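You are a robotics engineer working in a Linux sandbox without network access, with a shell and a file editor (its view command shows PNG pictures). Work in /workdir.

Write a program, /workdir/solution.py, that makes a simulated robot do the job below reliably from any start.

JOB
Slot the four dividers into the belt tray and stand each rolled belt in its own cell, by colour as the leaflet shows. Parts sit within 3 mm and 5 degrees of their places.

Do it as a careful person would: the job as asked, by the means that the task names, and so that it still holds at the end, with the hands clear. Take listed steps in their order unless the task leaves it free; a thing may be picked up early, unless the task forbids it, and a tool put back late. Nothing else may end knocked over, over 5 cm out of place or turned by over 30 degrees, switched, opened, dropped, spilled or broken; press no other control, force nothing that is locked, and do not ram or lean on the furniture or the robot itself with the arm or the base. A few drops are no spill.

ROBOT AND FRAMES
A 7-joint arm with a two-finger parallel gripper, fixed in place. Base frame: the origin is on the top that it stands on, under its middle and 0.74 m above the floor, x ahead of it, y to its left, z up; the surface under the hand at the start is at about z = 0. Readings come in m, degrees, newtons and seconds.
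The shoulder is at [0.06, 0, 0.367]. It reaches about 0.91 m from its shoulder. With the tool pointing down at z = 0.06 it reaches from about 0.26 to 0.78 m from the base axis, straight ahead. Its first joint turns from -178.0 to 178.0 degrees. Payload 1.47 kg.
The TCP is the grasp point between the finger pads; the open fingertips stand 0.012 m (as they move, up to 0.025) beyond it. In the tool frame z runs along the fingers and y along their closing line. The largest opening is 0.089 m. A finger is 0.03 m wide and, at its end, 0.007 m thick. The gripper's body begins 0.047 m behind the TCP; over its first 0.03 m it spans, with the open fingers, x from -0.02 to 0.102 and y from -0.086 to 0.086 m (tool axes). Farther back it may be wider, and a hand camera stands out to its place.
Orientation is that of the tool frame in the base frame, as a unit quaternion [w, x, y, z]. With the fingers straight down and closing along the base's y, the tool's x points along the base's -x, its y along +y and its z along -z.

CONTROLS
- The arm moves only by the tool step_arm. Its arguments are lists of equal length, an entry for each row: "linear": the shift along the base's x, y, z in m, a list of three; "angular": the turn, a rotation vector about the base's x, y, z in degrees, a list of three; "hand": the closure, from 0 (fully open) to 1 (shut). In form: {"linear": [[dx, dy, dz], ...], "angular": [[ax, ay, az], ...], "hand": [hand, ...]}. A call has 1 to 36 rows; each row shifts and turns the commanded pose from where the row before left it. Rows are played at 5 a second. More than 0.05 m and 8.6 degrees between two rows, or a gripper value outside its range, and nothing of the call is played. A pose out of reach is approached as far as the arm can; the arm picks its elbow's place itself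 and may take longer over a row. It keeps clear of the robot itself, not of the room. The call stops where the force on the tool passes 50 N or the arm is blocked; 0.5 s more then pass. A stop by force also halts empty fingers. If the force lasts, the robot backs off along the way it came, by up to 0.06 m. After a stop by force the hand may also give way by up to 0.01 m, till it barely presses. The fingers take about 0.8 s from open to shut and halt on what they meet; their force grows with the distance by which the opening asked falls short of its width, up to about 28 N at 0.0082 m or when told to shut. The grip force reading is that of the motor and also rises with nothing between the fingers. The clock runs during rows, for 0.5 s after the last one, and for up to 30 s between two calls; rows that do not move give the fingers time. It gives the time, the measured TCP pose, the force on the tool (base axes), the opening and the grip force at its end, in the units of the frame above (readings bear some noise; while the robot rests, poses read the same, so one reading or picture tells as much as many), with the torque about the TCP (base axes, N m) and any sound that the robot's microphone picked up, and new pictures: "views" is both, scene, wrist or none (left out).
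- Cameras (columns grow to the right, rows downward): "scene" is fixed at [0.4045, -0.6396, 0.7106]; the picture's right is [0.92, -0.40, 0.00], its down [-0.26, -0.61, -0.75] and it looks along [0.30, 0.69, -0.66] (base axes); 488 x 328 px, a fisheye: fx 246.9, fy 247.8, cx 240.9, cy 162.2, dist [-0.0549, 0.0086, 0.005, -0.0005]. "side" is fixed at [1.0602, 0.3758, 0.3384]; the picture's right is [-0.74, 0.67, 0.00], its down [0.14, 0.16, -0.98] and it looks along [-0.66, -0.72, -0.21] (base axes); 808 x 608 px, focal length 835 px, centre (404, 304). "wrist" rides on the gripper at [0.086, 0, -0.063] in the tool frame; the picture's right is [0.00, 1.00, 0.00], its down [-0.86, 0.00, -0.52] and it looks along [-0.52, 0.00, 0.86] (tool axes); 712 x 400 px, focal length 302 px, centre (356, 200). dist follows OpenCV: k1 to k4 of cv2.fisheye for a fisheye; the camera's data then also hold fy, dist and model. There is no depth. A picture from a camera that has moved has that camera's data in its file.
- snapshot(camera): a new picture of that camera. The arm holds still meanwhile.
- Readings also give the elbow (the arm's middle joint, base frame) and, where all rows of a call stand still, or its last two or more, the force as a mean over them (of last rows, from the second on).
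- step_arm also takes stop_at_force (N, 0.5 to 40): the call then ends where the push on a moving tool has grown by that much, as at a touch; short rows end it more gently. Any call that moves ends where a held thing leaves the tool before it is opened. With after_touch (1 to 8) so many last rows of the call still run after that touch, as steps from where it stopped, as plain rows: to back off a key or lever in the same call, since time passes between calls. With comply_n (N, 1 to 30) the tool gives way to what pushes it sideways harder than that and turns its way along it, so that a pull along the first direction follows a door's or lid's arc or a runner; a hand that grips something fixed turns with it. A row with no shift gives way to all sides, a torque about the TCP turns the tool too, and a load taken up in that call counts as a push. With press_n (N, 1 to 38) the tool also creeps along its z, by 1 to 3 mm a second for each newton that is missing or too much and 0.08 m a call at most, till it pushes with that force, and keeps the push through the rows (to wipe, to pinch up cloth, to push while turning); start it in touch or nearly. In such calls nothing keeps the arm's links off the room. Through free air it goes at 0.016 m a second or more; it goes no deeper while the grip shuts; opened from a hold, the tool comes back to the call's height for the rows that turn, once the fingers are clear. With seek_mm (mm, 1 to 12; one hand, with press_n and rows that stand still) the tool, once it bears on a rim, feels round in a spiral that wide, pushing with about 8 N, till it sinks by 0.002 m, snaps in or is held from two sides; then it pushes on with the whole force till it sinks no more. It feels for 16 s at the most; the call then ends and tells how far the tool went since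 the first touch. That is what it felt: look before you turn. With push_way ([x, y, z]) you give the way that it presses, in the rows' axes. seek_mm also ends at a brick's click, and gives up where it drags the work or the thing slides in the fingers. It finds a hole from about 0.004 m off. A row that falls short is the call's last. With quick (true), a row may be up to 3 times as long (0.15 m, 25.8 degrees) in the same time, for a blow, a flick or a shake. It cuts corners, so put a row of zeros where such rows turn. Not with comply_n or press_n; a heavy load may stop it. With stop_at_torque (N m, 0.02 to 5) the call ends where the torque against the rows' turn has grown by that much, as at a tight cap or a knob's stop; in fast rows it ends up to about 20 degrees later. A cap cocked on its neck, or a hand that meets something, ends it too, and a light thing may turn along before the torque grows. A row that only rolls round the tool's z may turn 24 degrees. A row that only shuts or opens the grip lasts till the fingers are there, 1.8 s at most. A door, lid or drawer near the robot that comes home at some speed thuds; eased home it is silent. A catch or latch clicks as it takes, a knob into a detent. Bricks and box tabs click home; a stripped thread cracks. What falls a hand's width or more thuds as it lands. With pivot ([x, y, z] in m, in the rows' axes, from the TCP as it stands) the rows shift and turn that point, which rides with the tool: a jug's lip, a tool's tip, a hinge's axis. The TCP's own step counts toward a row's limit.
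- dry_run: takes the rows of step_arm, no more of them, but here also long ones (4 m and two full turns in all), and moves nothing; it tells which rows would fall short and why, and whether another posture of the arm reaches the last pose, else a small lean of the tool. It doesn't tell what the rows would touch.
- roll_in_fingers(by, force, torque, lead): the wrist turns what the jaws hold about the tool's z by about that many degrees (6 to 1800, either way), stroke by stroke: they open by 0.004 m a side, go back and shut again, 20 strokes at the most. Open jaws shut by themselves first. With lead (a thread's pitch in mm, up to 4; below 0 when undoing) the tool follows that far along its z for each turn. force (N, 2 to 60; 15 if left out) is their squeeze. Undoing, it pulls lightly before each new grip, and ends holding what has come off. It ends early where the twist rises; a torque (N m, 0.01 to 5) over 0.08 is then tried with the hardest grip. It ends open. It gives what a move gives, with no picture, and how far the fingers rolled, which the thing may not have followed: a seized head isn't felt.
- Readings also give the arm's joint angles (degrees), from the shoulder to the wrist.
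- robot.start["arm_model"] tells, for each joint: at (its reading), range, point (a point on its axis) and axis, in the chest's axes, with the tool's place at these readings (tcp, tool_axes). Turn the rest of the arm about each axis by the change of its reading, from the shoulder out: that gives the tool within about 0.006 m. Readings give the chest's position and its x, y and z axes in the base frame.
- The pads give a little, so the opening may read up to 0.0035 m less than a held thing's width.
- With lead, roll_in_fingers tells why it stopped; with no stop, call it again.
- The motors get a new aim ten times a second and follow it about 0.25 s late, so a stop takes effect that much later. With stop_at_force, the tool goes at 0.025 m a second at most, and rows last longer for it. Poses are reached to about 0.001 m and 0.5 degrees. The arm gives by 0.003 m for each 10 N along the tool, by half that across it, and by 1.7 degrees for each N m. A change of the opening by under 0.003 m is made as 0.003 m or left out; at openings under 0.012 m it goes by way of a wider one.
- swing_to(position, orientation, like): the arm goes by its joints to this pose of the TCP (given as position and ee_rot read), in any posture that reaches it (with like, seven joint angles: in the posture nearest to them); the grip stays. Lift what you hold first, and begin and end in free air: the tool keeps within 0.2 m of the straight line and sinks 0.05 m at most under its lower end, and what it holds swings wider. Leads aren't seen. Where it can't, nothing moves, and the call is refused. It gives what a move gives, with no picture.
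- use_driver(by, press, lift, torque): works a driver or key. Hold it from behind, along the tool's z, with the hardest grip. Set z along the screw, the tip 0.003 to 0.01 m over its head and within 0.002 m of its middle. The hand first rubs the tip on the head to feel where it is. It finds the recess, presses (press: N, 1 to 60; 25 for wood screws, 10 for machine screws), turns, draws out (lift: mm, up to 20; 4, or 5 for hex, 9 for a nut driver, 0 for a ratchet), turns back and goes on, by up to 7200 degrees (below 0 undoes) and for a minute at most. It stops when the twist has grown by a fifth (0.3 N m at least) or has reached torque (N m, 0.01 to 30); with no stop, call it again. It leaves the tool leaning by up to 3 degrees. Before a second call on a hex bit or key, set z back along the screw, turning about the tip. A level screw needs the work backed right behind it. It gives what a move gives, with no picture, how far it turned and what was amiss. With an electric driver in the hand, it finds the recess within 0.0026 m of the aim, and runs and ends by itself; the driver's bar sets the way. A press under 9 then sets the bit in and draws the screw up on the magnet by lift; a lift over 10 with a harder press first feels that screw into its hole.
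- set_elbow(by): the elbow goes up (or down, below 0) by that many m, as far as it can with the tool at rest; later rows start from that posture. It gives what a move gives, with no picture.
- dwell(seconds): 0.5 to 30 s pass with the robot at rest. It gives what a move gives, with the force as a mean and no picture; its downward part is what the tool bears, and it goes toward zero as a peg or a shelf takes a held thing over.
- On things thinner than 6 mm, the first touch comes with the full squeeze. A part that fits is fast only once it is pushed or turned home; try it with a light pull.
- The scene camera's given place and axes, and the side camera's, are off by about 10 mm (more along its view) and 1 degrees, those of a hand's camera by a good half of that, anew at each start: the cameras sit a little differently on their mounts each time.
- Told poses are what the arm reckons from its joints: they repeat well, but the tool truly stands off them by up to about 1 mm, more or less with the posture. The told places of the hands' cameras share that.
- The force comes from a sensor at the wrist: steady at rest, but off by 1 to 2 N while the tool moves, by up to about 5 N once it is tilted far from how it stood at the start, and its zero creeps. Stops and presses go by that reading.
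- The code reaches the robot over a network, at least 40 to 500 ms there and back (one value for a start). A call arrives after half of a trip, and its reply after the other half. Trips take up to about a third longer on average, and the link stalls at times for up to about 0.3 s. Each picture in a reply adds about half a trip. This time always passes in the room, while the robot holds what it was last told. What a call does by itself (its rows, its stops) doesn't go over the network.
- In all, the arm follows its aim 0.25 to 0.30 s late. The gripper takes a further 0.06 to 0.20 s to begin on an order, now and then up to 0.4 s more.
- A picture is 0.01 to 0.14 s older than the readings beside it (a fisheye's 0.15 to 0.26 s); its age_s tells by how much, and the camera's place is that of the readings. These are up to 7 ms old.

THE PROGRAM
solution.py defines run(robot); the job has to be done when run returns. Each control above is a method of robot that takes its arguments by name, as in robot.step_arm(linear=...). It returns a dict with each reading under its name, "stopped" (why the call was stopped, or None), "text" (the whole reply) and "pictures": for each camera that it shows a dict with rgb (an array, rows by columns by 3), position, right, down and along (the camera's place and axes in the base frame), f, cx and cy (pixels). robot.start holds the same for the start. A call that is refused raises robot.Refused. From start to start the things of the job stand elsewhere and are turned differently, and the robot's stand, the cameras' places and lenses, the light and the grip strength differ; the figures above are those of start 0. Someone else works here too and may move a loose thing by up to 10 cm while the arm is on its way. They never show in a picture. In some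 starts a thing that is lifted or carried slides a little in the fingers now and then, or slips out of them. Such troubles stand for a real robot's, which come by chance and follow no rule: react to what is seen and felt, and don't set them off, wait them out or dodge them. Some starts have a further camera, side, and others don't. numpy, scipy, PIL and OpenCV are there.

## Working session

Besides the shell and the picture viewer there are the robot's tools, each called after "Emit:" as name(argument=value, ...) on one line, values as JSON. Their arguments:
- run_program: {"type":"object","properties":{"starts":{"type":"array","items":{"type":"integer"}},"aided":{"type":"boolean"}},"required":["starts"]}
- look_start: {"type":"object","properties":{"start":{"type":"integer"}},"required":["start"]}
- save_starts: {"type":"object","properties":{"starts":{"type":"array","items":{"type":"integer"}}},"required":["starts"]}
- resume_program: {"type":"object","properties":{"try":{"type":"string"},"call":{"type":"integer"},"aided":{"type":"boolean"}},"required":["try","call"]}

Start 0 reads:
time_s: 0.0
position: [0.0533, -0.5022, 0.2548]
ee_rot: [0.0, 0.001, 1.0, 0.0]
ft_force: [0.0, 0.0, 0.0]
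ft_torque: [0.0, 0.0, 0.0]
gripper_width: 0.0887
grasp_force: 0.1
joint angles: [-85.1, 10.7, -5.9, 116.3, 1.4, 53.1, 88.3]
elbow: [0.0639, -0.1061, 0.645]
chest position: [0.0001, 0.0001, 0.3672]
chest axes: [[1.0, -0.0004, 0.0], [0.0004, 1.0, 0.0], [0.0, 0.0, 1.0]]
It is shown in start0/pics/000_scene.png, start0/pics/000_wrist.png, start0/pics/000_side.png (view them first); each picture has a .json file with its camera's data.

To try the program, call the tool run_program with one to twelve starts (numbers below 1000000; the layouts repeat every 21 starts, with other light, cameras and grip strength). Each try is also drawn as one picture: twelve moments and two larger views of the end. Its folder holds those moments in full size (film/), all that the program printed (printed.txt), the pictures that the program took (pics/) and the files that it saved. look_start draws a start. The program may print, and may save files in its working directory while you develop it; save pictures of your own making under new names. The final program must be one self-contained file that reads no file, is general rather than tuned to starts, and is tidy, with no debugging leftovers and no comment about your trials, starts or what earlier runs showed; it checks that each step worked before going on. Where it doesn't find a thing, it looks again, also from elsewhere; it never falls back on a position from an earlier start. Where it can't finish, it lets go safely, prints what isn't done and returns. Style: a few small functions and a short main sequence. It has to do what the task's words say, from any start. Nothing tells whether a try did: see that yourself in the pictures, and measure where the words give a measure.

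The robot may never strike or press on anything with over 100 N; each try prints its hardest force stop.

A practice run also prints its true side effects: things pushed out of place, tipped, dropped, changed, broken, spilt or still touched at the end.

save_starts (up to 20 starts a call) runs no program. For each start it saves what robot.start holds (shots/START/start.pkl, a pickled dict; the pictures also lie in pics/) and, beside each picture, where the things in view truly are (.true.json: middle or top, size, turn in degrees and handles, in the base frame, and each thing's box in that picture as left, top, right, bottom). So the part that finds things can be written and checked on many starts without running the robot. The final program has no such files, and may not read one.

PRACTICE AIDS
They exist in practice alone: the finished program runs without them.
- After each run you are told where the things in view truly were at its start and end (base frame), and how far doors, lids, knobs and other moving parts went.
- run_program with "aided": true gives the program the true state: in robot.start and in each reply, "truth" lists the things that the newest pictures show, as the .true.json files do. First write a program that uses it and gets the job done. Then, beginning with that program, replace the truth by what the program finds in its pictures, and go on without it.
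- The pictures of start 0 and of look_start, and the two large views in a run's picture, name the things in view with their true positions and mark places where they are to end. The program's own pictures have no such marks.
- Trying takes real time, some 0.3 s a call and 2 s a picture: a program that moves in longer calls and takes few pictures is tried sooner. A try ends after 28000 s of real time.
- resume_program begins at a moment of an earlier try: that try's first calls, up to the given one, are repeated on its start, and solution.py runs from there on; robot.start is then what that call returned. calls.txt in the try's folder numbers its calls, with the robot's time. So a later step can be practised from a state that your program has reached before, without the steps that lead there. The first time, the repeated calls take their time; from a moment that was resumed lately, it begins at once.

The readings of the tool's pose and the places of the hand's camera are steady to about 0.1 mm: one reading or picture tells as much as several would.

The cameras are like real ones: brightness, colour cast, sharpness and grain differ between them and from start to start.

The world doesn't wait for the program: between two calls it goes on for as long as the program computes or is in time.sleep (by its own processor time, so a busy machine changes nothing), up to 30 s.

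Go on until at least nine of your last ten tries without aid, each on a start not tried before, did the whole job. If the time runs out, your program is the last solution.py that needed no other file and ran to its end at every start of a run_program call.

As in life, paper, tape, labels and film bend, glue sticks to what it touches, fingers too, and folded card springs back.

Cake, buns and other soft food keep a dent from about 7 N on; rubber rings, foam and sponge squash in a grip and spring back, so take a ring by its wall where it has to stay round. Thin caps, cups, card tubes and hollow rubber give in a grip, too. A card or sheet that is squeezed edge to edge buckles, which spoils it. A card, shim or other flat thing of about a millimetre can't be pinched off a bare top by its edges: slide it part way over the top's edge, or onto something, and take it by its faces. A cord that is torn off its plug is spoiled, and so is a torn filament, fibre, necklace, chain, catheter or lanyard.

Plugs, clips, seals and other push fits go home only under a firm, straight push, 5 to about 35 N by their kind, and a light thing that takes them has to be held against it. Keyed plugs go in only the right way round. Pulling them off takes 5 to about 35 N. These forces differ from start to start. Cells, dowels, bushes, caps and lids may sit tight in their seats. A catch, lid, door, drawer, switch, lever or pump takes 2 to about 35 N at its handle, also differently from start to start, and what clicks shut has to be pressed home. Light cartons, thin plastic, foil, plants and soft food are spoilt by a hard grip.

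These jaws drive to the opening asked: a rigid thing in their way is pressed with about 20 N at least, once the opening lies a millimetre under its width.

```bash
cd /workdir; ls -laR . | head -50; for f in start0/pics/*.json; do echo $f; cat $f; echo; done; python3 -V; nproc; free -g
```

```text
.:
total 16
drwxr-xr-x  4 agent agent 4096 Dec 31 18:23 .
drwxr-xr-x 22 root  root  4096 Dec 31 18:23 ..
drwxr-xr-x  2 agent agent 4096 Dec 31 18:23 pics
drwxr-xr-x  3 agent agent 4096 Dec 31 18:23 start0

./pics:
total 8
drwxr-xr-x 2 agent agent 4096 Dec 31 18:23 .
drwxr-xr-x 4 agent agent 4096 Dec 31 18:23 ..

./start0:
total 12
drwxr-xr-x 3 agent agent 4096 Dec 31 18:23 .
drwxr-xr-x 4 agent agent 4096 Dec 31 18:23 ..
drwxr-xr-x 2 agent agent 4096 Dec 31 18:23 pics

./start0/pics:
total 1456
drwxr-xr-x 2 agent agent   4096 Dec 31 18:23 .
drwxr-xr-x 3 agent agent   4096 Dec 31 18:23 ..
-rw-r--r-- 1 agent agent    272 Jan  1  1970 000_scene.json
-rw-r--r-- 1 agent agent 263872 Jan  1  1970 000_scene.png
-rw-r--r-- 1 agent agent    198 Jan  1  1970 000_side.json
-rw-r--r-- 1 agent agent 766784 Jan  1  1970 000_side.png
-rw-r--r-- 1 agent agent    195 Jan  1  1970 000_wrist.json
-rw-r--r-- 1 agent agent 432091 Jan  1  1970 000_wrist.png
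start0/pics/000_scene.json
{"position": [0.4045, -0.6396, 0.7106], "right": [0.9175, -0.3976, 0.0], "down": [-0.2633, -0.6076, -0.7493], "along": [0.298, 0.6875, -0.6622], "f": 246.9, "cx": 240.9, "cy": 162.2, "fy": 247.8, "dist": [-0.0549, 0.0086, 0.005, -0.0005], "model": "fisheye", "age_s": 0.2}
start0/pics/000_side.json
{"position": [1.0602, 0.3758, 0.3384], "right": [-0.7407, 0.6718, 0.0], "down": [0.1421, 0.1567, -0.9774], "along": [-0.6566, -0.7239, -0.2116], "f": 835.2, "cx": 404.0, "cy": 304.0, "age_s": 0.049}
start0/pics/000_wrist.json
{"position": [-0.0329, -0.5009, 0.3189], "right": [0.0006, 1.0, 0.0003], "down": [0.8565, -0.0007, 0.5162], "along": [0.5162, -0.0, -0.8565], "f": 302.2, "cx": 356.0, "cy": 200.0, "age_s": 0.034}
Python 3.13.15
2
               total        used        free      shared  buff/cache   available
Mem:               3           0           3           0           0           3
Swap:              0           0           0
```

View /workdir/start0/pics/000_scene.png

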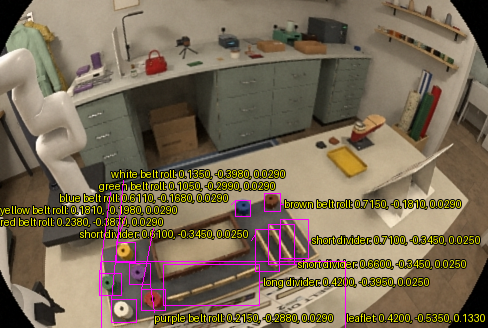

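View /workdir/start0/pics/000_wrist.png

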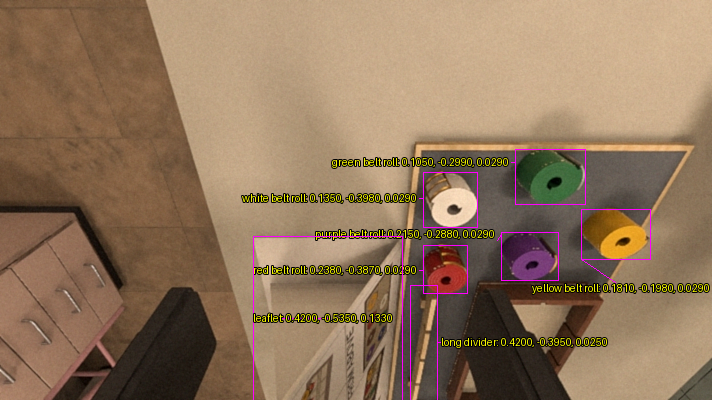

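View /workdir/start0/pics/000_side.png

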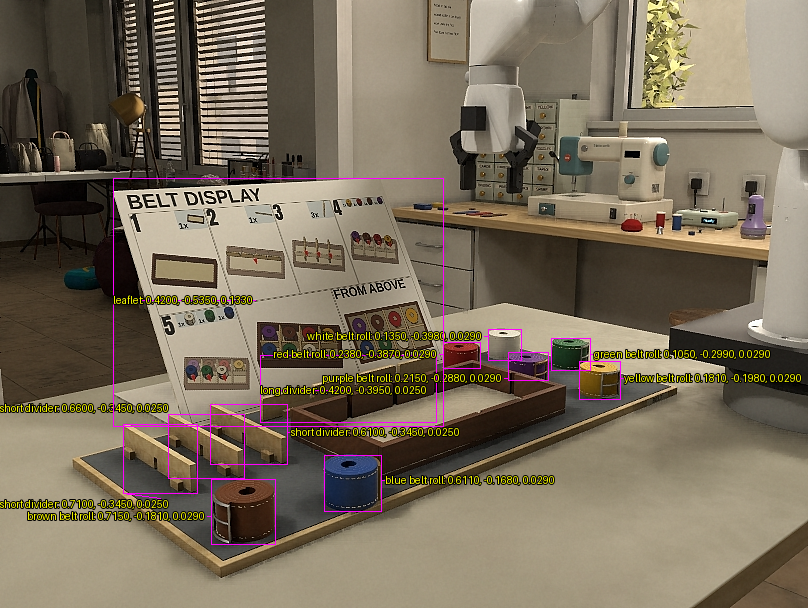

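Emit:
save_starts(starts=[0,1,2,3,4,5,6,7,8,9,10,11,12,13,14,15,16,17,18,19])

```text
shots/0: start.pkl, pics/000_scene.true.json, pics/000_wrist.true.json, pics/000_side.true.json
shots/1: start.pkl, pics/000_scene.true.json, pics/000_wrist.true.json, pics/000_side.true.json
shots/2: start.pkl, pics/000_scene.true.json, pics/000_wrist.true.json, pics/000_side.true.json
shots/3: start.pkl, pics/000_scene.true.json, pics/000_wrist.true.json, pics/000_side.true.json
shots/4: start.pkl, pics/000_scene.true.json, pics/000_wrist.true.json, pics/000_side.true.json
shots/5: start.pkl, pics/000_scene.true.json, pics/000_wrist.true.json, pics/000_side.true.json
shots/6: start.pkl, pics/000_scene.true.json, pics/000_wrist.true.json, pics/000_side.true.json
shots/7: start.pkl, pics/000_scene.true.json, pics/000_wrist.true.json, pics/000_side.true.json
shots/8: start.pkl, pics/000_scene.true.json, pics/000_wrist.true.json, pics/000_side.true.json
shots/9: start.pkl, pics/000_scene.true.json, pics/000_wrist.true.json, pics/000_side.true.json
shots/10: start.pkl, pics/000_scene.true.json, pics/000_wrist.true.json, pics/000_side.true.json
shots/11: start.pkl, pics/000_scene.true.json, pics/000_wrist.true.json, pics/000_side.true.json
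shots/12: start.pkl, pics/000_scene.true.json, pics/000_wrist.true.json, pics/000_side.true.json
shots/13: start.pkl, pics/000_scene.true.json, pics/000_wrist.true.json, pics/000_side.true.json
shots/14: start.pkl, pics/000_scene.true.json, pics/000_wrist.true.json, pics/000_side.true.json
shots/15: start.pkl, pics/000_scene.true.json, pics/000_wrist.true.json, pics/000_side.true.json
shots/16: start.pkl, pics/000_scene.true.json, pics/000_wrist.true.json, pics/000_side.true.json
shots/17: start.pkl, pics/000_scene.true.json, pics/000_wrist.true.json, pics/000_side.true.json
shots/18: start.pkl, pics/000_scene.true.json, pics/000_wrist.true.json, pics/000_side.true.json
shots/19: start.pkl, pics/000_scene.true.json, pics/000_wrist.true.json, pics/000_side.true.json
```

Emit:
save_starts(starts=[20,21,22,23,24,25,26,27,28,29,30,31,32,33,34,35,36,37,38,39])

```text
shots/20: start.pkl, pics/000_scene.true.json, pics/000_wrist.true.json, pics/000_side.true.json
shots/21: start.pkl, pics/000_scene.true.json, pics/000_wrist.true.json, pics/000_side.true.json
shots/22: start.pkl, pics/000_scene.true.json, pics/000_wrist.true.json, pics/000_side.true.json
shots/23: start.pkl, pics/000_scene.true.json, pics/000_wrist.true.json, pics/000_side.true.json
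shots/24: start.pkl, pics/000_scene.true.json, pics/000_wrist.true.json, pics/000_side.true.json
shots/25: start.pkl, pics/000_scene.true.json, pics/000_wrist.true.json, pics/000_side.true.json
shots/26: start.pkl, pics/000_scene.true.json, pics/000_wrist.true.json, pics/000_side.true.json
shots/27: start.pkl, pics/000_scene.true.json, pics/000_wrist.true.json, pics/000_side.true.json
shots/28: start.pkl, pics/000_scene.true.json, pics/000_wrist.true.json, pics/000_side.true.json
shots/29: start.pkl, pics/000_scene.true.json, pics/000_wrist.true.json, pics/000_side.true.json
shots/30: start.pkl, pics/000_scene.true.json, pics/000_wrist.true.json, pics/000_side.true.json
shots/31: start.pkl, pics/000_scene.true.json, pics/000_wrist.true.json, pics/000_side.true.json
shots/32: start.pkl, pics/000_scene.true.json, pics/000_wrist.true.json, pics/000_side.true.json
shots/33: start.pkl, pics/000_scene.true.json, pics/000_wrist.true.json, pics/000_side.true.json
shots/34: start.pkl, pics/000_scene.true.json, pics/000_wrist.true.json, pics/000_side.true.json
shots/35: start.pkl, pics/000_scene.true.json, pics/000_wrist.true.json, pics/000_side.true.json
shots/36: start.pkl, pics/000_scene.true.json, pics/000_wrist.true.json, pics/000_side.true.json
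shots/37: start.pkl, pics/000_scene.true.json, pics/000_wrist.true.json, pics/000_side.true.json
shots/38: start.pkl, pics/000_scene.true.json, pics/000_wrist.true.json, pics/000_side.true.json
shots/39: start.pkl, pics/000_scene.true.json, pics/000_wrist.true.json, pics/000_side.true.json
```

```bash
cd /workdir; ls -R shots/0; cat shots/0/pics/000_scene.true.json; echo; cat shots/0/pics/000_side.true.json; python3 -c "
import pickle
d=pickle.load(open('shots/0/start.pkl','rb'))
for k,v in d.items():
    if k=='pictures':
        for c,p in v.items(): print(c,{a:(b.shape if a=='rgb' else b) for a,b in p.items()})
    else: print(k,repr(v))
"
```

```text
shots/0:
pics
start.pkl

shots/0/pics:
000_scene.json
000_scene.png
000_scene.true.json
000_side.json
000_side.png
000_side.true.json
000_wrist.json
000_wrist.png
000_wrist.true.json
{"time_s": 0.0, "things": [{"name": "long divider", "centre": [0.42, -0.395, 0.025], "size": [0.277, 0.006, 0.028], "yaw": 180.0, "tilt": 0, "foot_top_z": [0.011, 0.039], "box": [163, 264, 259, 305]}, {"name": "short divider", "centre": [0.61, -0.345, 0.025], "size": [0.139, 0.006, 0.028], "yaw": -90.0, "tilt": 0, "foot_top_z": [0.011, 0.039], "box": [255, 229, 279, 271]}, {"name": "short divider", "centre": [0.66, -0.345, 0.025], "size": [0.139, 0.006, 0.028], "yaw": -90.0, "tilt": 0, "foot_top_z": [0.011, 0.039], "box": [268, 224, 294, 264]}, {"name": "short divider", "centre": [0.71, -0.345, 0.025], "size": [0.139, 0.006, 0.028], "yaw": -90.0, "tilt": 0, "foot_top_z": [0.011, 0.039], "box": [280, 219, 308, 258]}, {"name": "purple belt roll", "centre": [0.215, -0.288, 0.029], "size": [0.051, 0.047, 0.035], "yaw": 120.0, "tilt": 0, "foot_top_z": [0.011, 0.046], "box": [129, 263, 150, 284]}, {"name": "brown belt roll", "centre": [0.715, -0.181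, 0.029], "size": [0.051, 0.047, 0.035], "yaw": 24.0, "tilt": 0, "foot_top_z": [0.011, 0.046], "box": [264, 193, 280, 211]}, {"name": "red belt roll", "centre": [0.238, -0.387, 0.029], "size": [0.051, 0.047, 0.035], "yaw": -169.0, "tilt": 0, "foot_top_z": [0.011, 0.046], "box": [141, 289, 165, 310]}, {"name": "yellow belt roll", "centre": [0.181, -0.198, 0.029], "size": [0.051, 0.047, 0.035], "yaw": 97.0, "tilt": 0, "foot_top_z": [0.011, 0.046], "box": [116, 242, 135, 262]}, {"name": "blue belt roll", "centre": [0.611, -0.168, 0.029], "size": [0.051, 0.047, 0.035], "yaw": -173.0, "tilt": 0, "foot_top_z": [0.011, 0.046], "box": [235, 200, 250, 216]}, {"name": "green belt roll", "centre": [0.105, -0.299, 0.029], "size": [0.051, 0.047, 0.035], "yaw": 130.0, "tilt": 0, "foot_top_z": [0.011, 0.046], "box": [99, 273, 121, 295]}, {"name": "white belt roll", "centre": [0.135, -0.398, 0.029], "size": [0.051, 0.047, 0.035], "yaw": -110.0, "tilt": 0, "foot_top_z": [0.011, 0.046], "box": [111, 299, 136, 322]}, {"name": "leaflet", "centre": [0.42, -0.535, 0.133], "size": [0.42, 0.193, 0.265], "yaw": 180.0, "tilt": 0, "foot_top_z": [0.0, 0.265], "box": [101, 261, 345, 378]}]}
{"time_s": 0.0, "things": [{"name": "long divider", "centre": [0.42, -0.395, 0.025], "size": [0.277, 0.006, 0.028], "yaw": 180.0, "tilt": 0, "foot_top_z": [0.011, 0.039], "box": [260, 355, 436, 422]}, {"name": "short divider", "centre": [0.61, -0.345, 0.025], "size": [0.139, 0.006, 0.028], "yaw": -90.0, "tilt": 0, "foot_top_z": [0.011, 0.039], "box": [210, 404, 287, 464]}, {"name": "short divider", "centre": [0.66, -0.345, 0.025], "size": [0.139, 0.006, 0.028], "yaw": -90.0, "tilt": 0, "foot_top_z": [0.011, 0.039], "box": [168, 414, 244, 478]}, {"name": "short divider", "centre": [0.71, -0.345, 0.025], "size": [0.139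, 0.006, 0.028], "yaw": -90.0, "tilt": 0, "foot_top_z": [0.011, 0.039], "box": [123, 424, 197, 493]}, {"name": "purple belt roll", "centre": [0.215, -0.288, 0.029], "size": [0.051, 0.047, 0.035], "yaw": 120.0, "tilt": 0, "foot_top_z": [0.011, 0.046], "box": [508, 352, 548, 380]}, {"name": "brown belt roll", "centre": [0.715, -0.181, 0.029], "size": [0.051, 0.047, 0.035], "yaw": 24.0, "tilt": 0, "foot_top_z": [0.011, 0.046], "box": [211, 479, 275, 544]}, {"name": "red belt roll", "centre": [0.238, -0.387, 0.029], "size": [0.051, 0.047, 0.035], "yaw": -169.0, "tilt": 0, "foot_top_z": [0.011, 0.046], "box": [443, 342, 480, 368]}, {"name": "yellow belt roll", "centre": [0.181, -0.198, 0.029], "size": [0.051, 0.047, 0.035], "yaw": 97.0, "tilt": 0, "foot_top_z": [0.011, 0.046], "box": [579, 361, 620, 399]}, {"name": "blue belt roll", "centre": [0.611, -0.168, 0.029], "size": [0.051, 0.047, 0.035], "yaw": -173.0, "tilt": 0, "foot_top_z": [0.011, 0.046], "box": [324, 455, 381, 511]}, {"name": "green belt roll", "centre": [0.105, -0.299, 0.029], "size": [0.051, 0.047, 0.035], "yaw": 130.0, "tilt": 0, "foot_top_z": [0.011, 0.046], "box": [551, 338, 590, 370]}, {"name": "white belt roll", "centre": [0.135, -0.398, 0.029], "size": [0.051, 0.047, 0.035], "yaw": -110.0, "tilt": 0, "foot_top_z": [0.011, 0.046], "box": [488, 329, 521, 360]}, {"name": "leaflet", "centre": [0.42, -0.535, 0.133], "size": [0.42, 0.193, 0.265], "yaw": 180.0, "tilt": 0, "foot_top_z": [0.0, 0.265], "box": [113, 178, 443, 426]}]}stopped None
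text 'time_s: 0.0\nposition: [0.0533, -0.5022, 0.2548]\nee_rot: [0.0, 0.001, 1.0, 0.0]\nft_force: [0.0, 0.0, 0.0]\nft_torque: [0.0, 0.0, 0.0]\ngripper_width: 0.0887\ngrasp_force: 0.1\njoint angles: [-85.1, 10.7, -5.9, 116.3, 1.4, 53.1, 88.3]\nelbow: [0.0639, -0.1061, 0.645]\nchest position: [0.0001, 0.0001, 0.3672]\nchest axes: [[1.0, -0.0004, 0.0], [0.0004, 1.0, 0.0], [0.0, 0.0, 1.0]]'
time_s 0.0
position [0.0533, -0.5022, 0.2548]
ee_rot [0.0, 0.001, 1.0, 0.0]
ft_force [0.0, 0.0, 0.0]
ft_torque [0.0, 0.0, 0.0]
gripper_width 0.0887
grasp_force 0.1
joint angles [-85.1, 10.7, -5.9, 116.3, 1.4, 53.1, 88.3]
elbow [0.0639, -0.1061, 0.645]
chest position [0.0001, 0.0001, 0.3672]
chest axes [[1.0, -0.0004, 0.0], [0.0004, 1.0, 0.0], [0.0, 0.0, 1.0]]
scene {'position': array([ 0.4045, -0.6396,  0.7106]), 'right': array([ 0.9175, -0.3976,  0.    ]), 'down': array([-0.2633, -0.6076, -0.7493]), 'along': array([ 0.298 ,  0.6875, -0.6622]), 'f': 246.9, 'cx': 240.9, 'cy': 162.2, 'fy': 247.8, 'dist': array([-0.0549,  0.0086,  0.005 , -0.0005]), 'model': 'fisheye', 'age_s': 0.2, 'rgb': (328, 488, 3)}
wrist {'position': array([-0.0329, -0.5009,  0.3189]), 'right': array([6.e-04, 1.e+00, 3.e-04]), 'down': array([ 8.565e-01, -7.000e-04,  5.162e-01]), 'along': array([ 0.5162, -0.    , -0.8565]), 'f': 302.2, 'cx': 356.0, 'cy': 200.0, 'age_s': 0.034, 'rgb': (400, 712, 3)}
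side {'position': array([1.0602, 0.3758, 0.3384]), 'right': array([-0.7407,  0.6718,  0.    ]), 'down': array([ 0.1421,  0.1567, -0.9774]), 'along': array([-0.6566, -0.7239, -0.2116]), 'f': 835.2, 'cx': 404.0, 'cy': 304.0, 'age_s': 0.049, 'rgb': (608, 808, 3)}
arm_model {'at': [-85.13, 10.68, -5.91, 116.27, 1.36, 53.1, 88.29], 'range': [[-175.0, 175.0], [-116.0, 118.0], [-175.0, 175.0], [-3.0, 181.0], [-175.0, 175.0], [-95.0, 178.0], [-175.0, 175.0]], 'point': [[0.06, 0.0, 0.0], [0.06, 0.0, 0.0], [0.0646, -0.0541, 0.288], [0.0636, -0.1057, 0.2783], [0.0556, -0.426, 0.1347], [0.0556, -0.426, 0.1347], [0.0533, -0.502, 0.0377]], 'axis': [[0.0, 0.0, 1.0], [0.9964, 0.0849, 0.0], [0.0157, -0.1847, 0.9827], [0.9997, -0.0162, -0.0191], [-0.0244, -0.7994, -0.6002], [0.9995, -0.0304, -0.0002], [-0.0002, -0.0002, -1.0]], 'slides': [False, False, False, False, False, False, False], 'tcp': [0.0533, -0.5021, -0.1121], 'tool_axes': [[-1.0, 0.0007, 0.0002], [0.0007, 1.0, -0.0002], [-0.0002, -0.0002, -1.0]]}
```

```bash
cd /workdir; python3 -c "
import pickle,json,numpy as np
for s in range(40):
    d=pickle.load(open(f'shots/{s}/start.pkl','rb'))
    th={}
    for c in ['scene','side','wrist']:
        try:
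            t=json.load(open(f'shots/{s}/pics/000_{c}.true.json'))
        except Exception as e: continue
        for x in t['things']:
            th[(x['name'],tuple(x['centre']))]=x
    print(s,d['position'],d['ee_rot'],list(d['pictures']),[ (c,p['rgb'].shape[:2],p['f']) for c,p in d['pictures'].items()], np.round(d['pictures']['scene']['position'],2))
    if s<23:
      for k,x in th.items():
        print('    ',x['name'],x['centre'],x['size'],x['yaw'])
" > summary.txt; grep -v '^ ' summary.txt; head -60 summary.txt
```

```text
0 [0.0533, -0.5022, 0.2548] [0.0, 0.001, 1.0, 0.0] ['scene', 'wrist', 'side'] [('scene', (328, 488), 246.9), ('wrist', (400, 712), 302.2), ('side', (608, 808), 835.2)] [ 0.4  -0.64  0.71]
1 [0.4815, 0.2286, 0.3109] [0.0, 0.0, 1.0, 0.0] ['scene', 'wrist', 'side'] [('scene', (328, 488), 246.9), ('wrist', (400, 712), 302.2), ('side', (608, 808), 835.2)] [0.05 0.5  0.71]
2 [0.4557, -0.0807, 0.2965] [0.0, 0.001, 1.0, 0.0] ['scene', 'wrist', 'side'] [('scene', (328, 488), 246.9), ('wrist', (400, 712), 302.2), ('side', (608, 808), 766.3)] [ 0.4  -0.49  0.55]
3 [0.4223, -0.2378, 0.3089] [0.0, 0.0, 1.0, 0.0] ['scene', 'wrist', 'side'] [('scene', (328, 488), 246.9), ('wrist', (400, 712), 302.2), ('side', (608, 808), 834.5)] [0.41 0.64 0.56]
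4 [0.3051, 0.3198, 0.3295] [0.001, 0.001, 1.0, 0.0] ['scene', 'wrist', 'side'] [('scene', (328, 488), 246.9), ('wrist', (400, 712), 302.2), ('side', (608, 808), 835.2)] [ 0.21 -0.49  0.71]
5 [0.4374, 0.3065, 0.3387] [0.0, 0.001, 1.0, 0.0] ['scene', 'wrist', 'side'] [('scene', (328, 488), 246.9), ('wrist', (400, 712), 302.2), ('side', (608, 808), 835.2)] [0.23 0.64 0.56]
6 [0.1243, 0.4069, 0.2895] [0.0, 0.0, 1.0, 0.001] ['scene', 'wrist', 'side'] [('scene', (328, 488), 246.9), ('wrist', (400, 712), 302.2), ('side', (608, 808), 835.2)] [0.06 0.64 0.55]
7 [0.2497, 0.2684, 0.2888] [0.001, 0.0, 1.0, 0.0] ['scene', 'wrist', 'side'] [('scene', (328, 488), 246.9), ('wrist', (400, 712), 302.2), ('side', (608, 808), 835.2)] [0.39 0.65 0.71]
8 [-0.0164, 0.3628, 0.3566] [0.0, 0.0, 1.0, 0.0] ['scene', 'wrist', 'side'] [('scene', (328, 488), 246.9), ('wrist', (400, 712), 302.2), ('side', (608, 808), 835.2)] [0.06 0.5  0.71]
9 [0.3699, 0.3805, 0.294] [0.0, 0.0, 1.0, 0.0] ['scene', 'wrist', 'side'] [('scene', (328, 488), 246.9), ('wrist', (400, 712), 302.2), ('side', (608, 808), 812.0)] [ 0.05 -0.49  0.71]
10 [0.4904, 0.2114, 0.2589] [0.0, 0.001, 1.0, 0.0] ['scene', 'wrist', 'side'] [('scene', (328, 488), 246.9), ('wrist', (400, 712), 302.2), ('side', (608, 808), 831.9)] [0.06 0.65 0.55]
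11 [0.4996, -0.188, 0.2813] [0.0, 0.0, 1.0, 0.0] ['scene', 'wrist', 'side'] [('scene', (328, 488), 246.9), ('wrist', (400, 712), 302.2), ('side', (608, 808), 835.2)] [ 0.05 -0.49  0.71]
12 [0.461, 0.0381, 0.2677] [0.0, 0.001, 1.0, 0.0] ['scene', 'wrist', 'side'] [('scene', (328, 488), 246.9), ('wrist', (400, 712), 302.2), ('side', (608, 808), 795.0)] [ 0.06 -0.64  0.72]
13 [0.1004, 0.4487, 0.2748] [0.0, 0.0, 1.0, -0.001] ['scene', 'wrist', 'side'] [('scene', (328, 488), 246.9), ('wrist', (400, 712), 302.2), ('side', (608, 808), 812.7)] [0.4  0.64 0.55]
14 [0.1711, 0.3239, 0.2903] [0.0, 0.0, 1.0, -0.001] ['scene', 'wrist', 'side'] [('scene', (328, 488), 246.9), ('wrist', (400, 712), 302.2), ('side', (608, 808), 835.2)] [0.22 0.64 0.55]
15 [0.2018, 0.4294, 0.3582] [0.0, 0.0, 1.0, 0.001] ['scene', 'wrist', 'side'] [('scene', (328, 488), 246.9), ('wrist', (400, 712), 302.2), ('side', (608, 808), 835.2)] [0.4  0.5  0.55]
16 [0.4213, 0.2216, 0.3134] [0.0, -0.001, 1.0, 0.0] ['scene', 'wrist', 'side'] [('scene', (328, 488), 246.9), ('wrist', (400, 712), 302.2), ('side', (608, 808), 747.9)] [0.39 0.49 0.71]
17 [0.4001, 0.1254, 0.3626] [0.0, 0.0, 1.0, 0.0] ['scene', 'wrist', 'side'] [('scene', (328, 488), 246.9), ('wrist', (400, 712), 302.2), ('side', (608, 808), 733.3)] [0.23 0.5  0.71]
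18 [0.3746, -0.2764, 0.2909] [-0.001, 0.001, 1.0, 0.0] ['scene', 'wrist', 'side'] [('scene', (328, 488), 246.9), ('wrist', (400, 712), 302.2), ('side', (608, 808), 835.2)] [ 0.23 -0.65  0.71]
19 [0.3645, 0.1434, 0.3492] [0.0, 0.0, 1.0, 0.001] ['scene', 'wrist', 'side'] [('scene', (328, 488), 246.9), ('wrist', (400, 712), 302.2), ('side', (608, 808), 835.2)] [ 0.39 -0.64  0.71]
20 [0.2126, 0.3736, 0.3198] [0.0, 0.0, 1.0, 0.0] ['scene', 'wrist', 'side'] [('scene', (328, 488), 246.9), ('wrist', (400, 712), 302.2), ('side', (608, 808), 835.2)] [0.4  0.65 0.7 ]
21 [0.4517, -0.0996, 0.3582] [0.0, 0.0, 1.0, 0.001] ['scene', 'wrist', 'side'] [('scene', (328, 488), 246.9), ('wrist', (400, 712), 302.2), ('side', (608, 808), 835.2)] [0.39 0.49 0.71]
22 [0.2041, 0.4754, 0.3266] [0.0, 0.0, 1.0, 0.0] ['scene', 'wrist', 'side'] [('scene', (328, 488), 246.9), ('wrist', (400, 712), 302.2), ('side', (608, 808), 835.2)] [0.39 0.64 0.55]
23 [0.2836, -0.2907, 0.2564] [-0.001, -0.002, 1.0, -0.002] ['scene', 'wrist', 'side'] [('scene', (328, 488), 246.9), ('wrist', (400, 712), 302.2), ('side', (608, 808), 761.1)] [0.4  0.49 0.72]
24 [0.4557, -0.0859, 0.3063] [0.001, -0.001, 1.0, 0.0] ['scene', 'wrist', 'side'] [('scene', (328, 488), 246.9), ('wrist', (400, 712), 302.2), ('side', (608, 808), 835.2)] [0.23 0.49 0.71]
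25 [0.4487, 0.2097, 0.2766] [0.0, 0.0, 1.0, 0.0] ['scene', 'wrist', 'side'] [('scene', (328, 488), 246.9), ('wrist', (400, 712), 302.2), ('side', (608, 808), 835.2)] [0.22 0.64 0.71]
26 [0.1453, 0.3315, 0.3599] [0.0, 0.0, 1.0, 0.0] ['scene', 'wrist', 'side'] [('scene', (328, 488), 246.9), ('wrist', (400, 712), 302.2), ('side', (608, 808), 835.2)] [0.06 0.64 0.56]
27 [0.028, 0.4689, 0.2575] [0.0, 0.0, 1.0, 0.0] ['scene', 'wrist', 'side'] [('scene', (328, 488), 246.9), ('wrist', (400, 712), 302.2), ('side', (608, 808), 835.2)] [0.22 0.65 0.71]
28 [0.3797, 0.3292, 0.2547] [0.0, -0.001, 1.0, -0.001] ['scene', 'wrist', 'side'] [('scene', (328, 488), 246.9), ('wrist', (400, 712), 302.2), ('side', (608, 808), 816.2)] [ 0.41 -0.49  0.71]
29 [0.4428, 0.2386, 0.2928] [0.0, 0.0, 1.0, 0.0] ['scene', 'wrist', 'side'] [('scene', (328, 488), 246.9), ('wrist', (400, 712), 302.2), ('side', (608, 808), 811.1)] [ 0.41 -0.49  0.71]
30 [0.4884, -0.2163, 0.2919] [0.0, 0.001, 1.0, 0.0] ['scene', 'wrist', 'side'] [('scene', (328, 488), 246.9), ('wrist', (400, 712), 302.2), ('side', (608, 808), 777.9)] [ 0.04 -0.49  0.71]
31 [0.4488, 0.2895, 0.293] [0.0, 0.001, 1.0, 0.0] ['scene', 'wrist', 'side'] [('scene', (328, 488), 246.9), ('wrist', (400, 712), 302.2), ('side', (608, 808), 835.2)] [0.06 0.5  0.71]
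32 [0.4476, -0.119, 0.2829] [0.0, 0.0, 1.0, 0.0] ['scene', 'wrist', 'side'] [('scene', (328, 488), 246.9), ('wrist', (400, 712), 302.2), ('side', (608, 808), 835.2)] [0.06 0.65 0.71]
33 [0.3068, -0.3763, 0.2629] [0.0, 0.0, 1.0, 0.0] ['scene', 'wrist', 'side'] [('scene', (328, 488), 246.9), ('wrist', (400, 712), 302.2), ('side', (608, 808), 823.3)] [ 0.4  -0.64  0.56]
34 [0.4902, 0.2116, 0.2651] [0.0, 0.001, 1.0, 0.0] ['scene', 'wrist', 'side'] [('scene', (328, 488), 246.9), ('wrist', (400, 712), 302.2), ('side', (608, 808), 796.4)] [0.05 0.64 0.71]
35 [0.1812, 0.3164, 0.3027] [0.0, 0.0, 1.0, 0.0] ['scene', 'wrist', 'side'] [('scene', (328, 488), 246.9), ('wrist', (400, 712), 302.2), ('side', (608, 808), 835.2)] [0.4  0.65 0.7 ]
36 [0.2618, 0.4395, 0.3268] [0.0, 0.001, 1.0, 0.001] ['scene', 'wrist', 'side'] [('scene', (328, 488), 246.9), ('wrist', (400, 712), 302.2), ('side', (608, 808), 835.2)] [0.06 0.5  0.55]
37 [0.4132, 0.2355, 0.3266] [0.001, 0.001, 1.0, 0.001] ['scene', 'wrist', 'side'] [('scene', (328, 488), 246.9), ('wrist', (400, 712), 302.2), ('side', (608, 808), 812.1)] [0.05 0.49 0.55]
38 [0.0391, 0.497, 0.2607] [0.0, 0.0, 1.0, -0.001] ['scene', 'wrist', 'side'] [('scene', (328, 488), 246.9), ('wrist', (400, 712), 302.2), ('side', (608, 808), 835.2)] [0.22 0.5  0.55]
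39 [0.4595, -0.0581, 0.3369] [0.0, 0.0, 1.0, 0.0] ['scene', 'wrist', 'side'] [('scene', (328, 488), 246.9), ('wrist', (400, 712), 302.2), ('side', (608, 808), 835.2)] [ 0.06 -0.5   0.55]
0 [0.0533, -0.5022, 0.2548] [0.0, 0.001, 1.0, 0.0] ['scene', 'wrist', 'side'] [('scene', (328, 488), 246.9), ('wrist', (400, 712), 302.2), ('side', (608, 808), 835.2)] [ 0.4  -0.64  0.71]
     long divider [0.42, -0.395, 0.025] [0.277, 0.006, 0.028] 180.0
     short divider [0.61, -0.345, 0.025] [0.139, 0.006, 0.028] -90.0
     short divider [0.66, -0.345, 0.025] [0.139, 0.006, 0.028] -90.0
     short divider [0.71, -0.345, 0.025] [0.139, 0.006, 0.028] -90.0
     purple belt roll [0.215, -0.288, 0.029] [0.051, 0.047, 0.035] 120.0
     brown belt roll [0.715, -0.181, 0.029] [0.051, 0.047, 0.035] 24.0
     red belt roll [0.238, -0.387, 0.029] [0.051, 0.047, 0.035] -169.0
     yellow belt roll [0.181, -0.198, 0.029] [0.051, 0.047, 0.035] 97.0
     blue belt roll [0.611, -0.168, 0.029] [0.051, 0.047, 0.035] -173.0
     green belt roll [0.105, -0.299, 0.029] [0.051, 0.047, 0.035] 130.0
     white belt roll [0.135, -0.398, 0.029] [0.051, 0.047, 0.035] -110.0
     leaflet [0.42, -0.535, 0.133] [0.42, 0.193, 0.265] 180.0
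1 [0.4815, 0.2286, 0.3109] [0.0, 0.0, 1.0, 0.0] ['scene', 'wrist', 'side'] [('scene', (328, 488), 246.9), ('wrist', (400, 712), 302.2), ('side', (608, 808), 835.2)] [0.05 0.5  0.71]
     long divider [0.395, 0.37, 0.025] [0.277, 0.006, 0.028] -90.0
     short divider [0.345, 0.56, 0.025] [0.139, 0.006, 0.028] 0.0
     short divider [0.345, 0.61, 0.025] [0.139, 0.006, 0.028] 0.0
     short divider [0.345, 0.66, 0.025] [0.139, 0.006, 0.028] 0.0
     purple belt roll [0.282, 0.159, 0.029] [0.051, 0.047, 0.035] 121.0
     brown belt roll [0.208, 0.654, 0.029] [0.051, 0.047, 0.035] -125.0
     red belt roll [0.373, 0.155, 0.029] [0.051, 0.047, 0.035] 177.0
     yellow belt roll [0.198, 0.131, 0.029] [0.051, 0.047, 0.035] -173.0
     blue belt roll [0.171, 0.569, 0.029] [0.051, 0.047, 0.035] -2.0
     green belt roll [0.267, 0.07, 0.029] [0.051, 0.047, 0.035] -173.0
     white belt roll [0.378, 0.085, 0.029] [0.051, 0.047, 0.035] -168.0
     leaflet [0.535, 0.37, 0.133] [0.42, 0.193, 0.265] -90.0
     belt board [0.29, 0.37, 0.01] [0.68, 0.29, 0.02] -90.0
     belt tray [0.255, 0.37, 0.028] [0.288, 0.15, 0.034] -90.0
2 [0.4557, -0.0807, 0.2965] [0.0, 0.001, 1.0, 0.0] ['scene', 'wrist', 'side'] [('scene', (328, 488), 246.9), ('wrist', (400, 712), 302.2), ('side', (608, 808), 766.3)] [ 0.4  -0.49  0.55]
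     long divider [0.42, -0.395, 0.025] [0.277, 0.006, 0.028] 180.0
     short divider [0.61, -0.345, 0.025] [0.139, 0.006, 0.028] -90.0
     short divider [0.66, -0.345, 0.025] [0.139, 0.006, 0.028] -90.0
     short divider [0.71, -0.345, 0.025] [0.139, 0.006, 0.028] -90.0
     purple belt roll [0.215, -0.288, 0.029] [0.051, 0.047, 0.035] 120.0
     brown belt roll [0.721, -0.132, 0.025] [0.051, 0.047, 0.035] -77.0
     red belt roll [0.22, -0.378, 0.029] [0.051, 0.047, 0.035] 114.0
     yellow belt roll [0.181, -0.198, 0.029] [0.051, 0.047, 0.035] 97.0
     blue belt roll [0.619, -0.203, 0.029] [0.051, 0.047, 0.035] 132.0
     green belt roll [0.103, -0.248, 0.029] [0.051, 0.047, 0.035] 97.0
     white belt roll [0.147, -0.367, 0.029] [0.051, 0.047, 0.035] -103.0
     belt tray [0.42, -0.255, 0.028] [0.288, 0.15, 0.034] 180.0
     belt board [0.42, -0.29, 0.01] [0.68, 0.29, 0.02] 180.0
3 [0.4223, -0.2378, 0.3089] [0.0, 0.0, 1.0, 0.0] ['scene', 'wrist', 'side'] [('scene', (328, 488), 246.9), ('wrist', (400, 712), 302.2), ('side', (608, 808), 834.5)] [0.41 0.64 0.56]
     long divider [0.576, 0.018, 0.025] [0.277, 0.006, 0.028] -135.0
     short divider [0.675, 0.188, 0.025] [0.139, 0.006, 0.028] -45.0
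     short divider [0.711, 0.223, 0.025] [0.139, 0.006, 0.028] -45.0
     short divider [0.746, 0.258, 0.025] [0.139, 0.006, 0.028] -45.0
     purple belt roll [0.356, -0.052, 0.029] [0.051, 0.047, 0.035] 165.0
     brown belt roll [0.601, 0.409, 0.026] [0.051, 0.047, 0.035] -124.0
     red belt roll [0.423, -0.112, 0.029] [0.051, 0.047, 0.035] 159.0
     yellow belt roll [0.268, -0.012, 0.029] [0.051, 0.047, 0.035] 142.0
     blue belt roll [0.581, 0.295, 0.029] [0.051, 0.047, 0.035] 177.0
     green belt roll [0.295, -0.112, 0.029] [0.051, 0.047, 0.035] -175.0
     white belt roll [0.366, -0.208, 0.029] [0.051, 0.047, 0.035] -92.0
     leaflet [0.675, -0.081, 0.133] [0.42, 0.193, 0.265] -135.0
4 [0.3051, 0.3198, 0.3295] [0.001, 0.001, 1.0, 0.0] ['scene', 'wrist', 'side'] [('scene', (328, 488), 246.9), ('wrist', (400, 712), 302.2), ('side', (608, 808), 835.2)] [ 0.21 -0.49  0.71]
     long divider [0.395, 0.42, 0.025] [0.277, 0.006, 0.028] -90.0
     short divider [0.345, 0.61, 0.025] [0.139, 0.006, 0.028] 0.0
     short divider [0.345, 0.66, 0.025] [0.139, 0.006, 0.028] 0.0
     short divider [0.345, 0.71, 0.025] [0.139, 0.006, 0.028] 0.0
```

```bash
cd /workdir; cat > truth_util.py <<'EOF'
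import pickle,json,numpy as np
def load(s):
    d=pickle.load(open(f'/workdir/shots/{s}/start.pkl','rb'))
    th={}
    for c in ['scene','side','wrist']:
        try: t=json.load(open(f'/workdir/shots/{s}/pics/000_{c}.true.json'))
        except Exception: continue
        for x in t['things']:
            th[(x['name'],tuple(x['centre']))]=x
    return d,list(th.values())
EOF
python3 -c "
from truth_util import *
for s in range(40):
    d,th=load(s)
    L=[x for x in th if x['name']=='long divider']
    if not L: print(s,'no long',[x['name'] for x in th]); continue
    L=L[0]
    a=np.radians(L['yaw']); R=np.array([[np.cos(a),-np.sin(a)],[np.sin(a),np.cos(a)]])
    out=[]
    for x in th:
        if x is L: continue
        p=R.T@(np.array(x['centre'][:2])-L['centre'][:2])
        n=x['name'].replace(' belt roll','').replace('short divider','s').replace('belt ','')
        out.append('%s(%d,%d%s)'%(n[:4],p[0]*1000,p[1]*1000,'' if 'roll' not in x['name'] or x['centre'][2]==0.029 else ',z%d'%(x['centre'][2]*1000)))
    print(s,L['centre'][:2],L['yaw'],' '.join(out))
"

```

```text
0 [0.42, -0.395] 180.0 s(-190,-50) s(-240,-50) s(-290,-50) purp(205,-107) brow(-295,-214) red(182,-7) yell(239,-196) blue(-190,-227) gree(315,-95) whit(285,3) leaf(0,140)
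1 [0.395, 0.37] -90.0 s(-190,-50) s(-240,-50) s(-290,-50) purp(211,-113) brow(-284,-187) red(215,-22) yell(239,-197) blue(-198,-224) gree(300,-128) whit(285,-17) leaf(0,140) boar(0,-105) tray(0,-140)
2 [0.42, -0.395] 180.0 s(-190,-50) s(-240,-50) s(-290,-50) purp(205,-107) brow(-300,-263,z25) red(199,-16) yell(239,-196) blue(-198,-192) gree(317,-147) whit(273,-27) tray(0,-140) boar(0,-105)
3 [0.576, 0.018] -135.0 s(-190,-50) s(-240,-49) s(-289,-49) purp(205,-106) brow(-294,-258,z26) red(200,-16) yell(239,-196) blue(-199,-192) gree(290,-106) whit(308,11) leaf(0,140)
4 [0.395, 0.42] -90.0 s(-190,-50) s(-240,-50) s(-290,-50) purp(204,-89) brow(-309,-194) red(183,-5) yell(239,-197) blue(-196,-259,z26) gree(291,-107) whit(285,-17) tray(0,-140) boar(0,-105) leaf(4,148)
5 [0.395, 0.42] -90.0 s(-190,-50) s(-240,-50) s(-290,-50) purp(219,-113) brow(-293,-199) red(209,0) yell(239,-197) blue(-208,-241) gree(306,-120) whit(310,-27) leaf(6,144) boar(0,-105) tray(0,-140)
6 [0.395, 0.37] -90.0 s(-190,-50) s(-240,-50) s(-290,-50) purp(205,-107) brow(-284,-187) red(219,-16) yell(239,-197) blue(-198,-192) gree(291,-107) whit(311,-17) tray(0,-140) boar(0,-105)
7 [0.395, 0.32] -90.0 s(-190,-50) s(-240,-50) s(-290,-50) purp(205,-107) brow(-303,-211) red(200,-17) yell(239,-197) blue(-196,-226) gree(290,-118) whit(285,-17) tray(0,-140) boar(0,-105) leaf(0,140)
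8 [0.395, 0.42] -90.0 s(-190,-50) s(-240,-50) s(-290,-50) purp(205,-107) brow(-260,-248) red(212,-6) yell(239,-197) blue(-187,-260,z26) gree(318,-170) whit(285,-89) tray(0,-140)
9 [0.576, 0.018] -135.0 s(-190,-50) s(-240,-49) s(-289,-49) purp(188,-120) brow(-293,-205) red(200,-16) yell(239,-196) blue(-199,-192) gree(318,-165) whit(284,-16) tray(0,-140) boar(0,-104)
10 [0.395, 0.42] -90.0 s(-190,-50) s(-240,-50) s(-290,-50) purp(205,-107) brow(-284,-187) red(199,-17) yell(239,-197) blue(-203,-215) gree(298,-93) whit(305,-6) leaf(43,148) boar(0,-105) tray(0,-140)
11 [0.42, -0.395] 180.0 s(-190,-50) s(-240,-50) s(-290,-50) purp(205,-107) brow(-313,-187) red(199,-16) yell(239,-196) blue(-198,-192) gree(291,-107) whit(306,8) tray(0,-140) boar(0,-105) leaf(0,140)
12 [0.42, -0.395] 180.0 s(-190,-50) s(-240,-50) s(-290,-50) purp(205,-107) brow(-286,-264,z25) red(207,-24) yell(239,-196) blue(-232,-175) gree(306,-120) whit(285,-16) tray(0,-140) boar(0,-105)
13 [0.395, 0.42] -90.0 s(-190,-50) s(-240,-50) s(-290,-50) purp(189,-122) brow(-306,-231) red(188,-16) yell(239,-197) blue(-196,-221) gree(315,-167) whit(317,-71) tray(0,-140) boar(0,-105)
14 [0.395, 0.37] -90.0 s(-190,-50) s(-240,-50) s(-290,-50) purp(205,-107) brow(-284,-187) red(199,-17) yell(239,-197) blue(-204,-220) gree(291,-107) whit(275,16) tray(0,-140) boar(0,-105) leaf(0,140)
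15 [0.395, 0.42] -90.0 s(-190,-50) s(-240,-50) s(-290,-50) purp(205,-107) brow(-273,-206) red(186,-26) yell(239,-197) blue(-196,-247) gree(291,-107) whit(314,-7) tray(0,-140) boar(0,-105) leaf(49,148)
16 [0.395, 0.42] -90.0 s(-190,-50) s(-240,-50) s(-290,-50) purp(205,-107) brow(-293,-244) red(199,-17) yell(239,-197) blue(-199,-192) gree(317,-140) whit(285,-17) leaf(48,142) boar(0,-105) tray(0,-140)
17 [0.395, 0.37] -90.0 s(-190,-50) s(-240,-50) s(-290,-50) purp(188,-106) brow(-306,-226) red(220,-14) yell(239,-197) blue(-190,-185) gree(259,-118) whit(314,-7) leaf(-14,148) tray(0,-140) boar(0,-105)
18 [0.42, -0.395] 180.0 s(-190,-50) s(-240,-50) s(-290,-50) purp(205,-107) brow(-300,-260,z26) red(199,-16) yell(239,-196) blue(-208,-209) gree(297,-72) whit(298,19) tray(0,-140) boar(0,-105) leaf(0,140)
19 [0.395, 0.37] -90.0 s(-190,-50) s(-240,-50) s(-290,-50) purp(205,-107) brow(-297,-229) red(199,-17) yell(239,-197) blue(-198,-192) gree(303,-122) whit(285,-17) leaf(14,148) tray(0,-140) boar(0,-105)
20 [0.395, 0.42] -90.0 s(-190,-50) s(-240,-50) s(-290,-50) purp(205,-107) brow(-279,-220) red(199,-17) yell(187,-182) blue(-203,-232) gree(291,-107) whit(314,-15) tray(0,-140) boar(0,-105) leaf(0,140)
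21 [0.42, -0.395] 180.0 s(-190,-50) s(-240,-50) s(-290,-50) purp(205,-107) brow(-295,-214) red(182,-7) yell(239,-196) blue(-190,-227) gree(315,-95) whit(285,3) tray(0,-140) boar(0,-105)
22 [0.395, 0.37] -90.0 s(-190,-50) s(-240,-50) s(-290,-50) purp(211,-113) brow(-284,-187) red(215,-22) yell(239,-197) blue(-198,-224) gree(300,-128) whit(285,-17) tray(0,-140) boar(0,-105) leaf(0,140)
23 [0.42, -0.395] 180.0 s(-190,-50) s(-240,-50) s(-290,-50) purp(205,-107) brow(-300,-263,z25) red(199,-16) yell(239,-196) blue(-198,-192) gree(317,-147) whit(273,-27) tray(0,-140) boar(0,-105) leaf(-51,141)
24 [0.576, 0.018] -135.0 s(-190,-50) s(-240,-49) s(-289,-49) purp(205,-106) brow(-294,-258,z26) red(200,-16) yell(239,-196) blue(-199,-192) gree(290,-106) whit(308,11) leaf(0,140) tray(0,-140) boar(0,-104)
25 [0.395, 0.42] -90.0 s(-190,-50) s(-240,-50) s(-290,-50) purp(204,-89) brow(-309,-194) red(183,-5) yell(239,-197) blue(-196,-259,z26) gree(291,-107) whit(285,-17) leaf(4,148) boar(0,-105) tray(0,-140)
26 [0.395, 0.42] -90.0 s(-190,-50) s(-240,-50) s(-290,-50) purp(219,-113) brow(-293,-198) red(209,0) yell(239,-197) blue(-208,-241) gree(306,-120) whit(310,-27) tray(0,-140) boar(0,-105)
27 [0.395, 0.37] -90.0 s(-190,-50) s(-240,-50) s(-290,-50) purp(205,-107) brow(-284,-187) red(219,-16) yell(239,-197) blue(-198,-192) gree(291,-107) whit(311,-17) tray(0,-140) boar(0,-105)
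28 [0.395, 0.32] -90.0 s(-190,-50) s(-240,-50) s(-290,-50) purp(205,-107) brow(-303,-211) red(200,-17) yell(239,-197) blue(-196,-226) gree(290,-118) whit(285,-17) leaf(0,140) tray(0,-140) boar(0,-105)
29 [0.395, 0.42] -90.0 s(-190,-50) s(-240,-50) s(-290,-50) purp(205,-107) brow(-260,-248) red(212,-6) yell(239,-197) blue(-187,-260,z26) gree(318,-170) whit(285,-89) leaf(0,140) boar(0,-105) tray(0,-140)
30 [0.576, 0.018] -135.0 s(-190,-50) s(-240,-49) s(-289,-49) purp(188,-120) brow(-293,-205) red(200,-16) yell(239,-196) blue(-199,-192) gree(318,-165) whit(284,-16) leaf(0,140) boar(0,-104) tray(0,-140)
31 [0.395, 0.42] -90.0 s(-190,-50) s(-240,-50) s(-290,-50) purp(205,-107) brow(-284,-187) red(199,-17) yell(239,-197) blue(-203,-215) gree(298,-93) whit(305,-6) leaf(43,148) boar(0,-105) tray(0,-140)
32 [0.42, -0.395] 180.0 s(-190,-50) s(-240,-50) s(-290,-50) purp(205,-107) brow(-313,-187) red(199,-16) yell(239,-196) blue(-198,-192) gree(291,-107) whit(306,8) tray(0,-140) boar(0,-105)
33 [0.42, -0.395] 180.0 s(-190,-50) s(-240,-50) s(-290,-50) purp(205,-107) brow(-286,-264,z25) red(207,-24) yell(239,-196) blue(-232,-175) gree(306,-120) whit(285,-16) leaf(0,140) tray(0,-140) boar(0,-105)
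34 [0.395, 0.42] -90.0 s(-190,-50) s(-240,-50) s(-290,-50) purp(189,-122) brow(-306,-231) red(188,-16) yell(239,-197) blue(-196,-221) gree(315,-167) whit(317,-71) leaf(0,140) boar(0,-105) tray(0,-140)
35 [0.395, 0.37] -90.0 s(-190,-50) s(-240,-50) s(-290,-50) purp(205,-107) brow(-284,-187) red(199,-17) yell(239,-197) blue(-204,-220) gree(291,-107) whit(275,16) tray(0,-140) boar(0,-105) leaf(0,140)
36 [0.395, 0.42] -90.0 s(-190,-50) s(-240,-50) s(-290,-50) purp(205,-107) brow(-273,-206) red(186,-26) yell(239,-197) blue(-196,-247) gree(291,-107) whit(314,-7) tray(0,-140) boar(0,-105) leaf(49,148)
37 [0.395, 0.42] -90.0 s(-190,-50) s(-240,-50) s(-290,-50) purp(205,-107) brow(-293,-244) red(199,-17) yell(239,-197) blue(-199,-192) gree(317,-140) whit(285,-17) leaf(48,142) tray(0,-140) boar(0,-105)
38 [0.395, 0.37] -90.0 s(-190,-50) s(-240,-50) s(-290,-50) purp(188,-106) brow(-306,-226) red(220,-14) yell(239,-197) blue(-190,-185) gree(259,-118) whit(314,-7) tray(0,-140) boar(0,-105)
39 [0.42, -0.395] 180.0 s(-190,-50) s(-240,-50) s(-290,-50) purp(205,-107) brow(-300,-260,z26) red(199,-16) yell(239,-196) blue(-208,-209) gree(297,-72) whit(298,19) tray(0,-140) boar(0,-105)
```

```bash
cd /workdir; mkdir -p v; python3 -c "
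from truth_util import *
from PIL import Image
ims=[]
for s in [0,1,2,3]:
    d,th=load(s)
    ims.append(d['pictures']['side']['rgb'])
Image.fromarray(np.vstack([np.hstack(ims[:2]),np.hstack(ims[2:])])).save('v/sides.png')
ims=[]
for s in range(12):
    d,th=load(s)
    ims.append(d['pictures']['scene']['rgb'])
Image.fromarray(np.vstack([np.hstack(ims[i*3:i*3+3]) for i in range(4)])).save('v/scenes.png')
"
```

```text
(no output)
```

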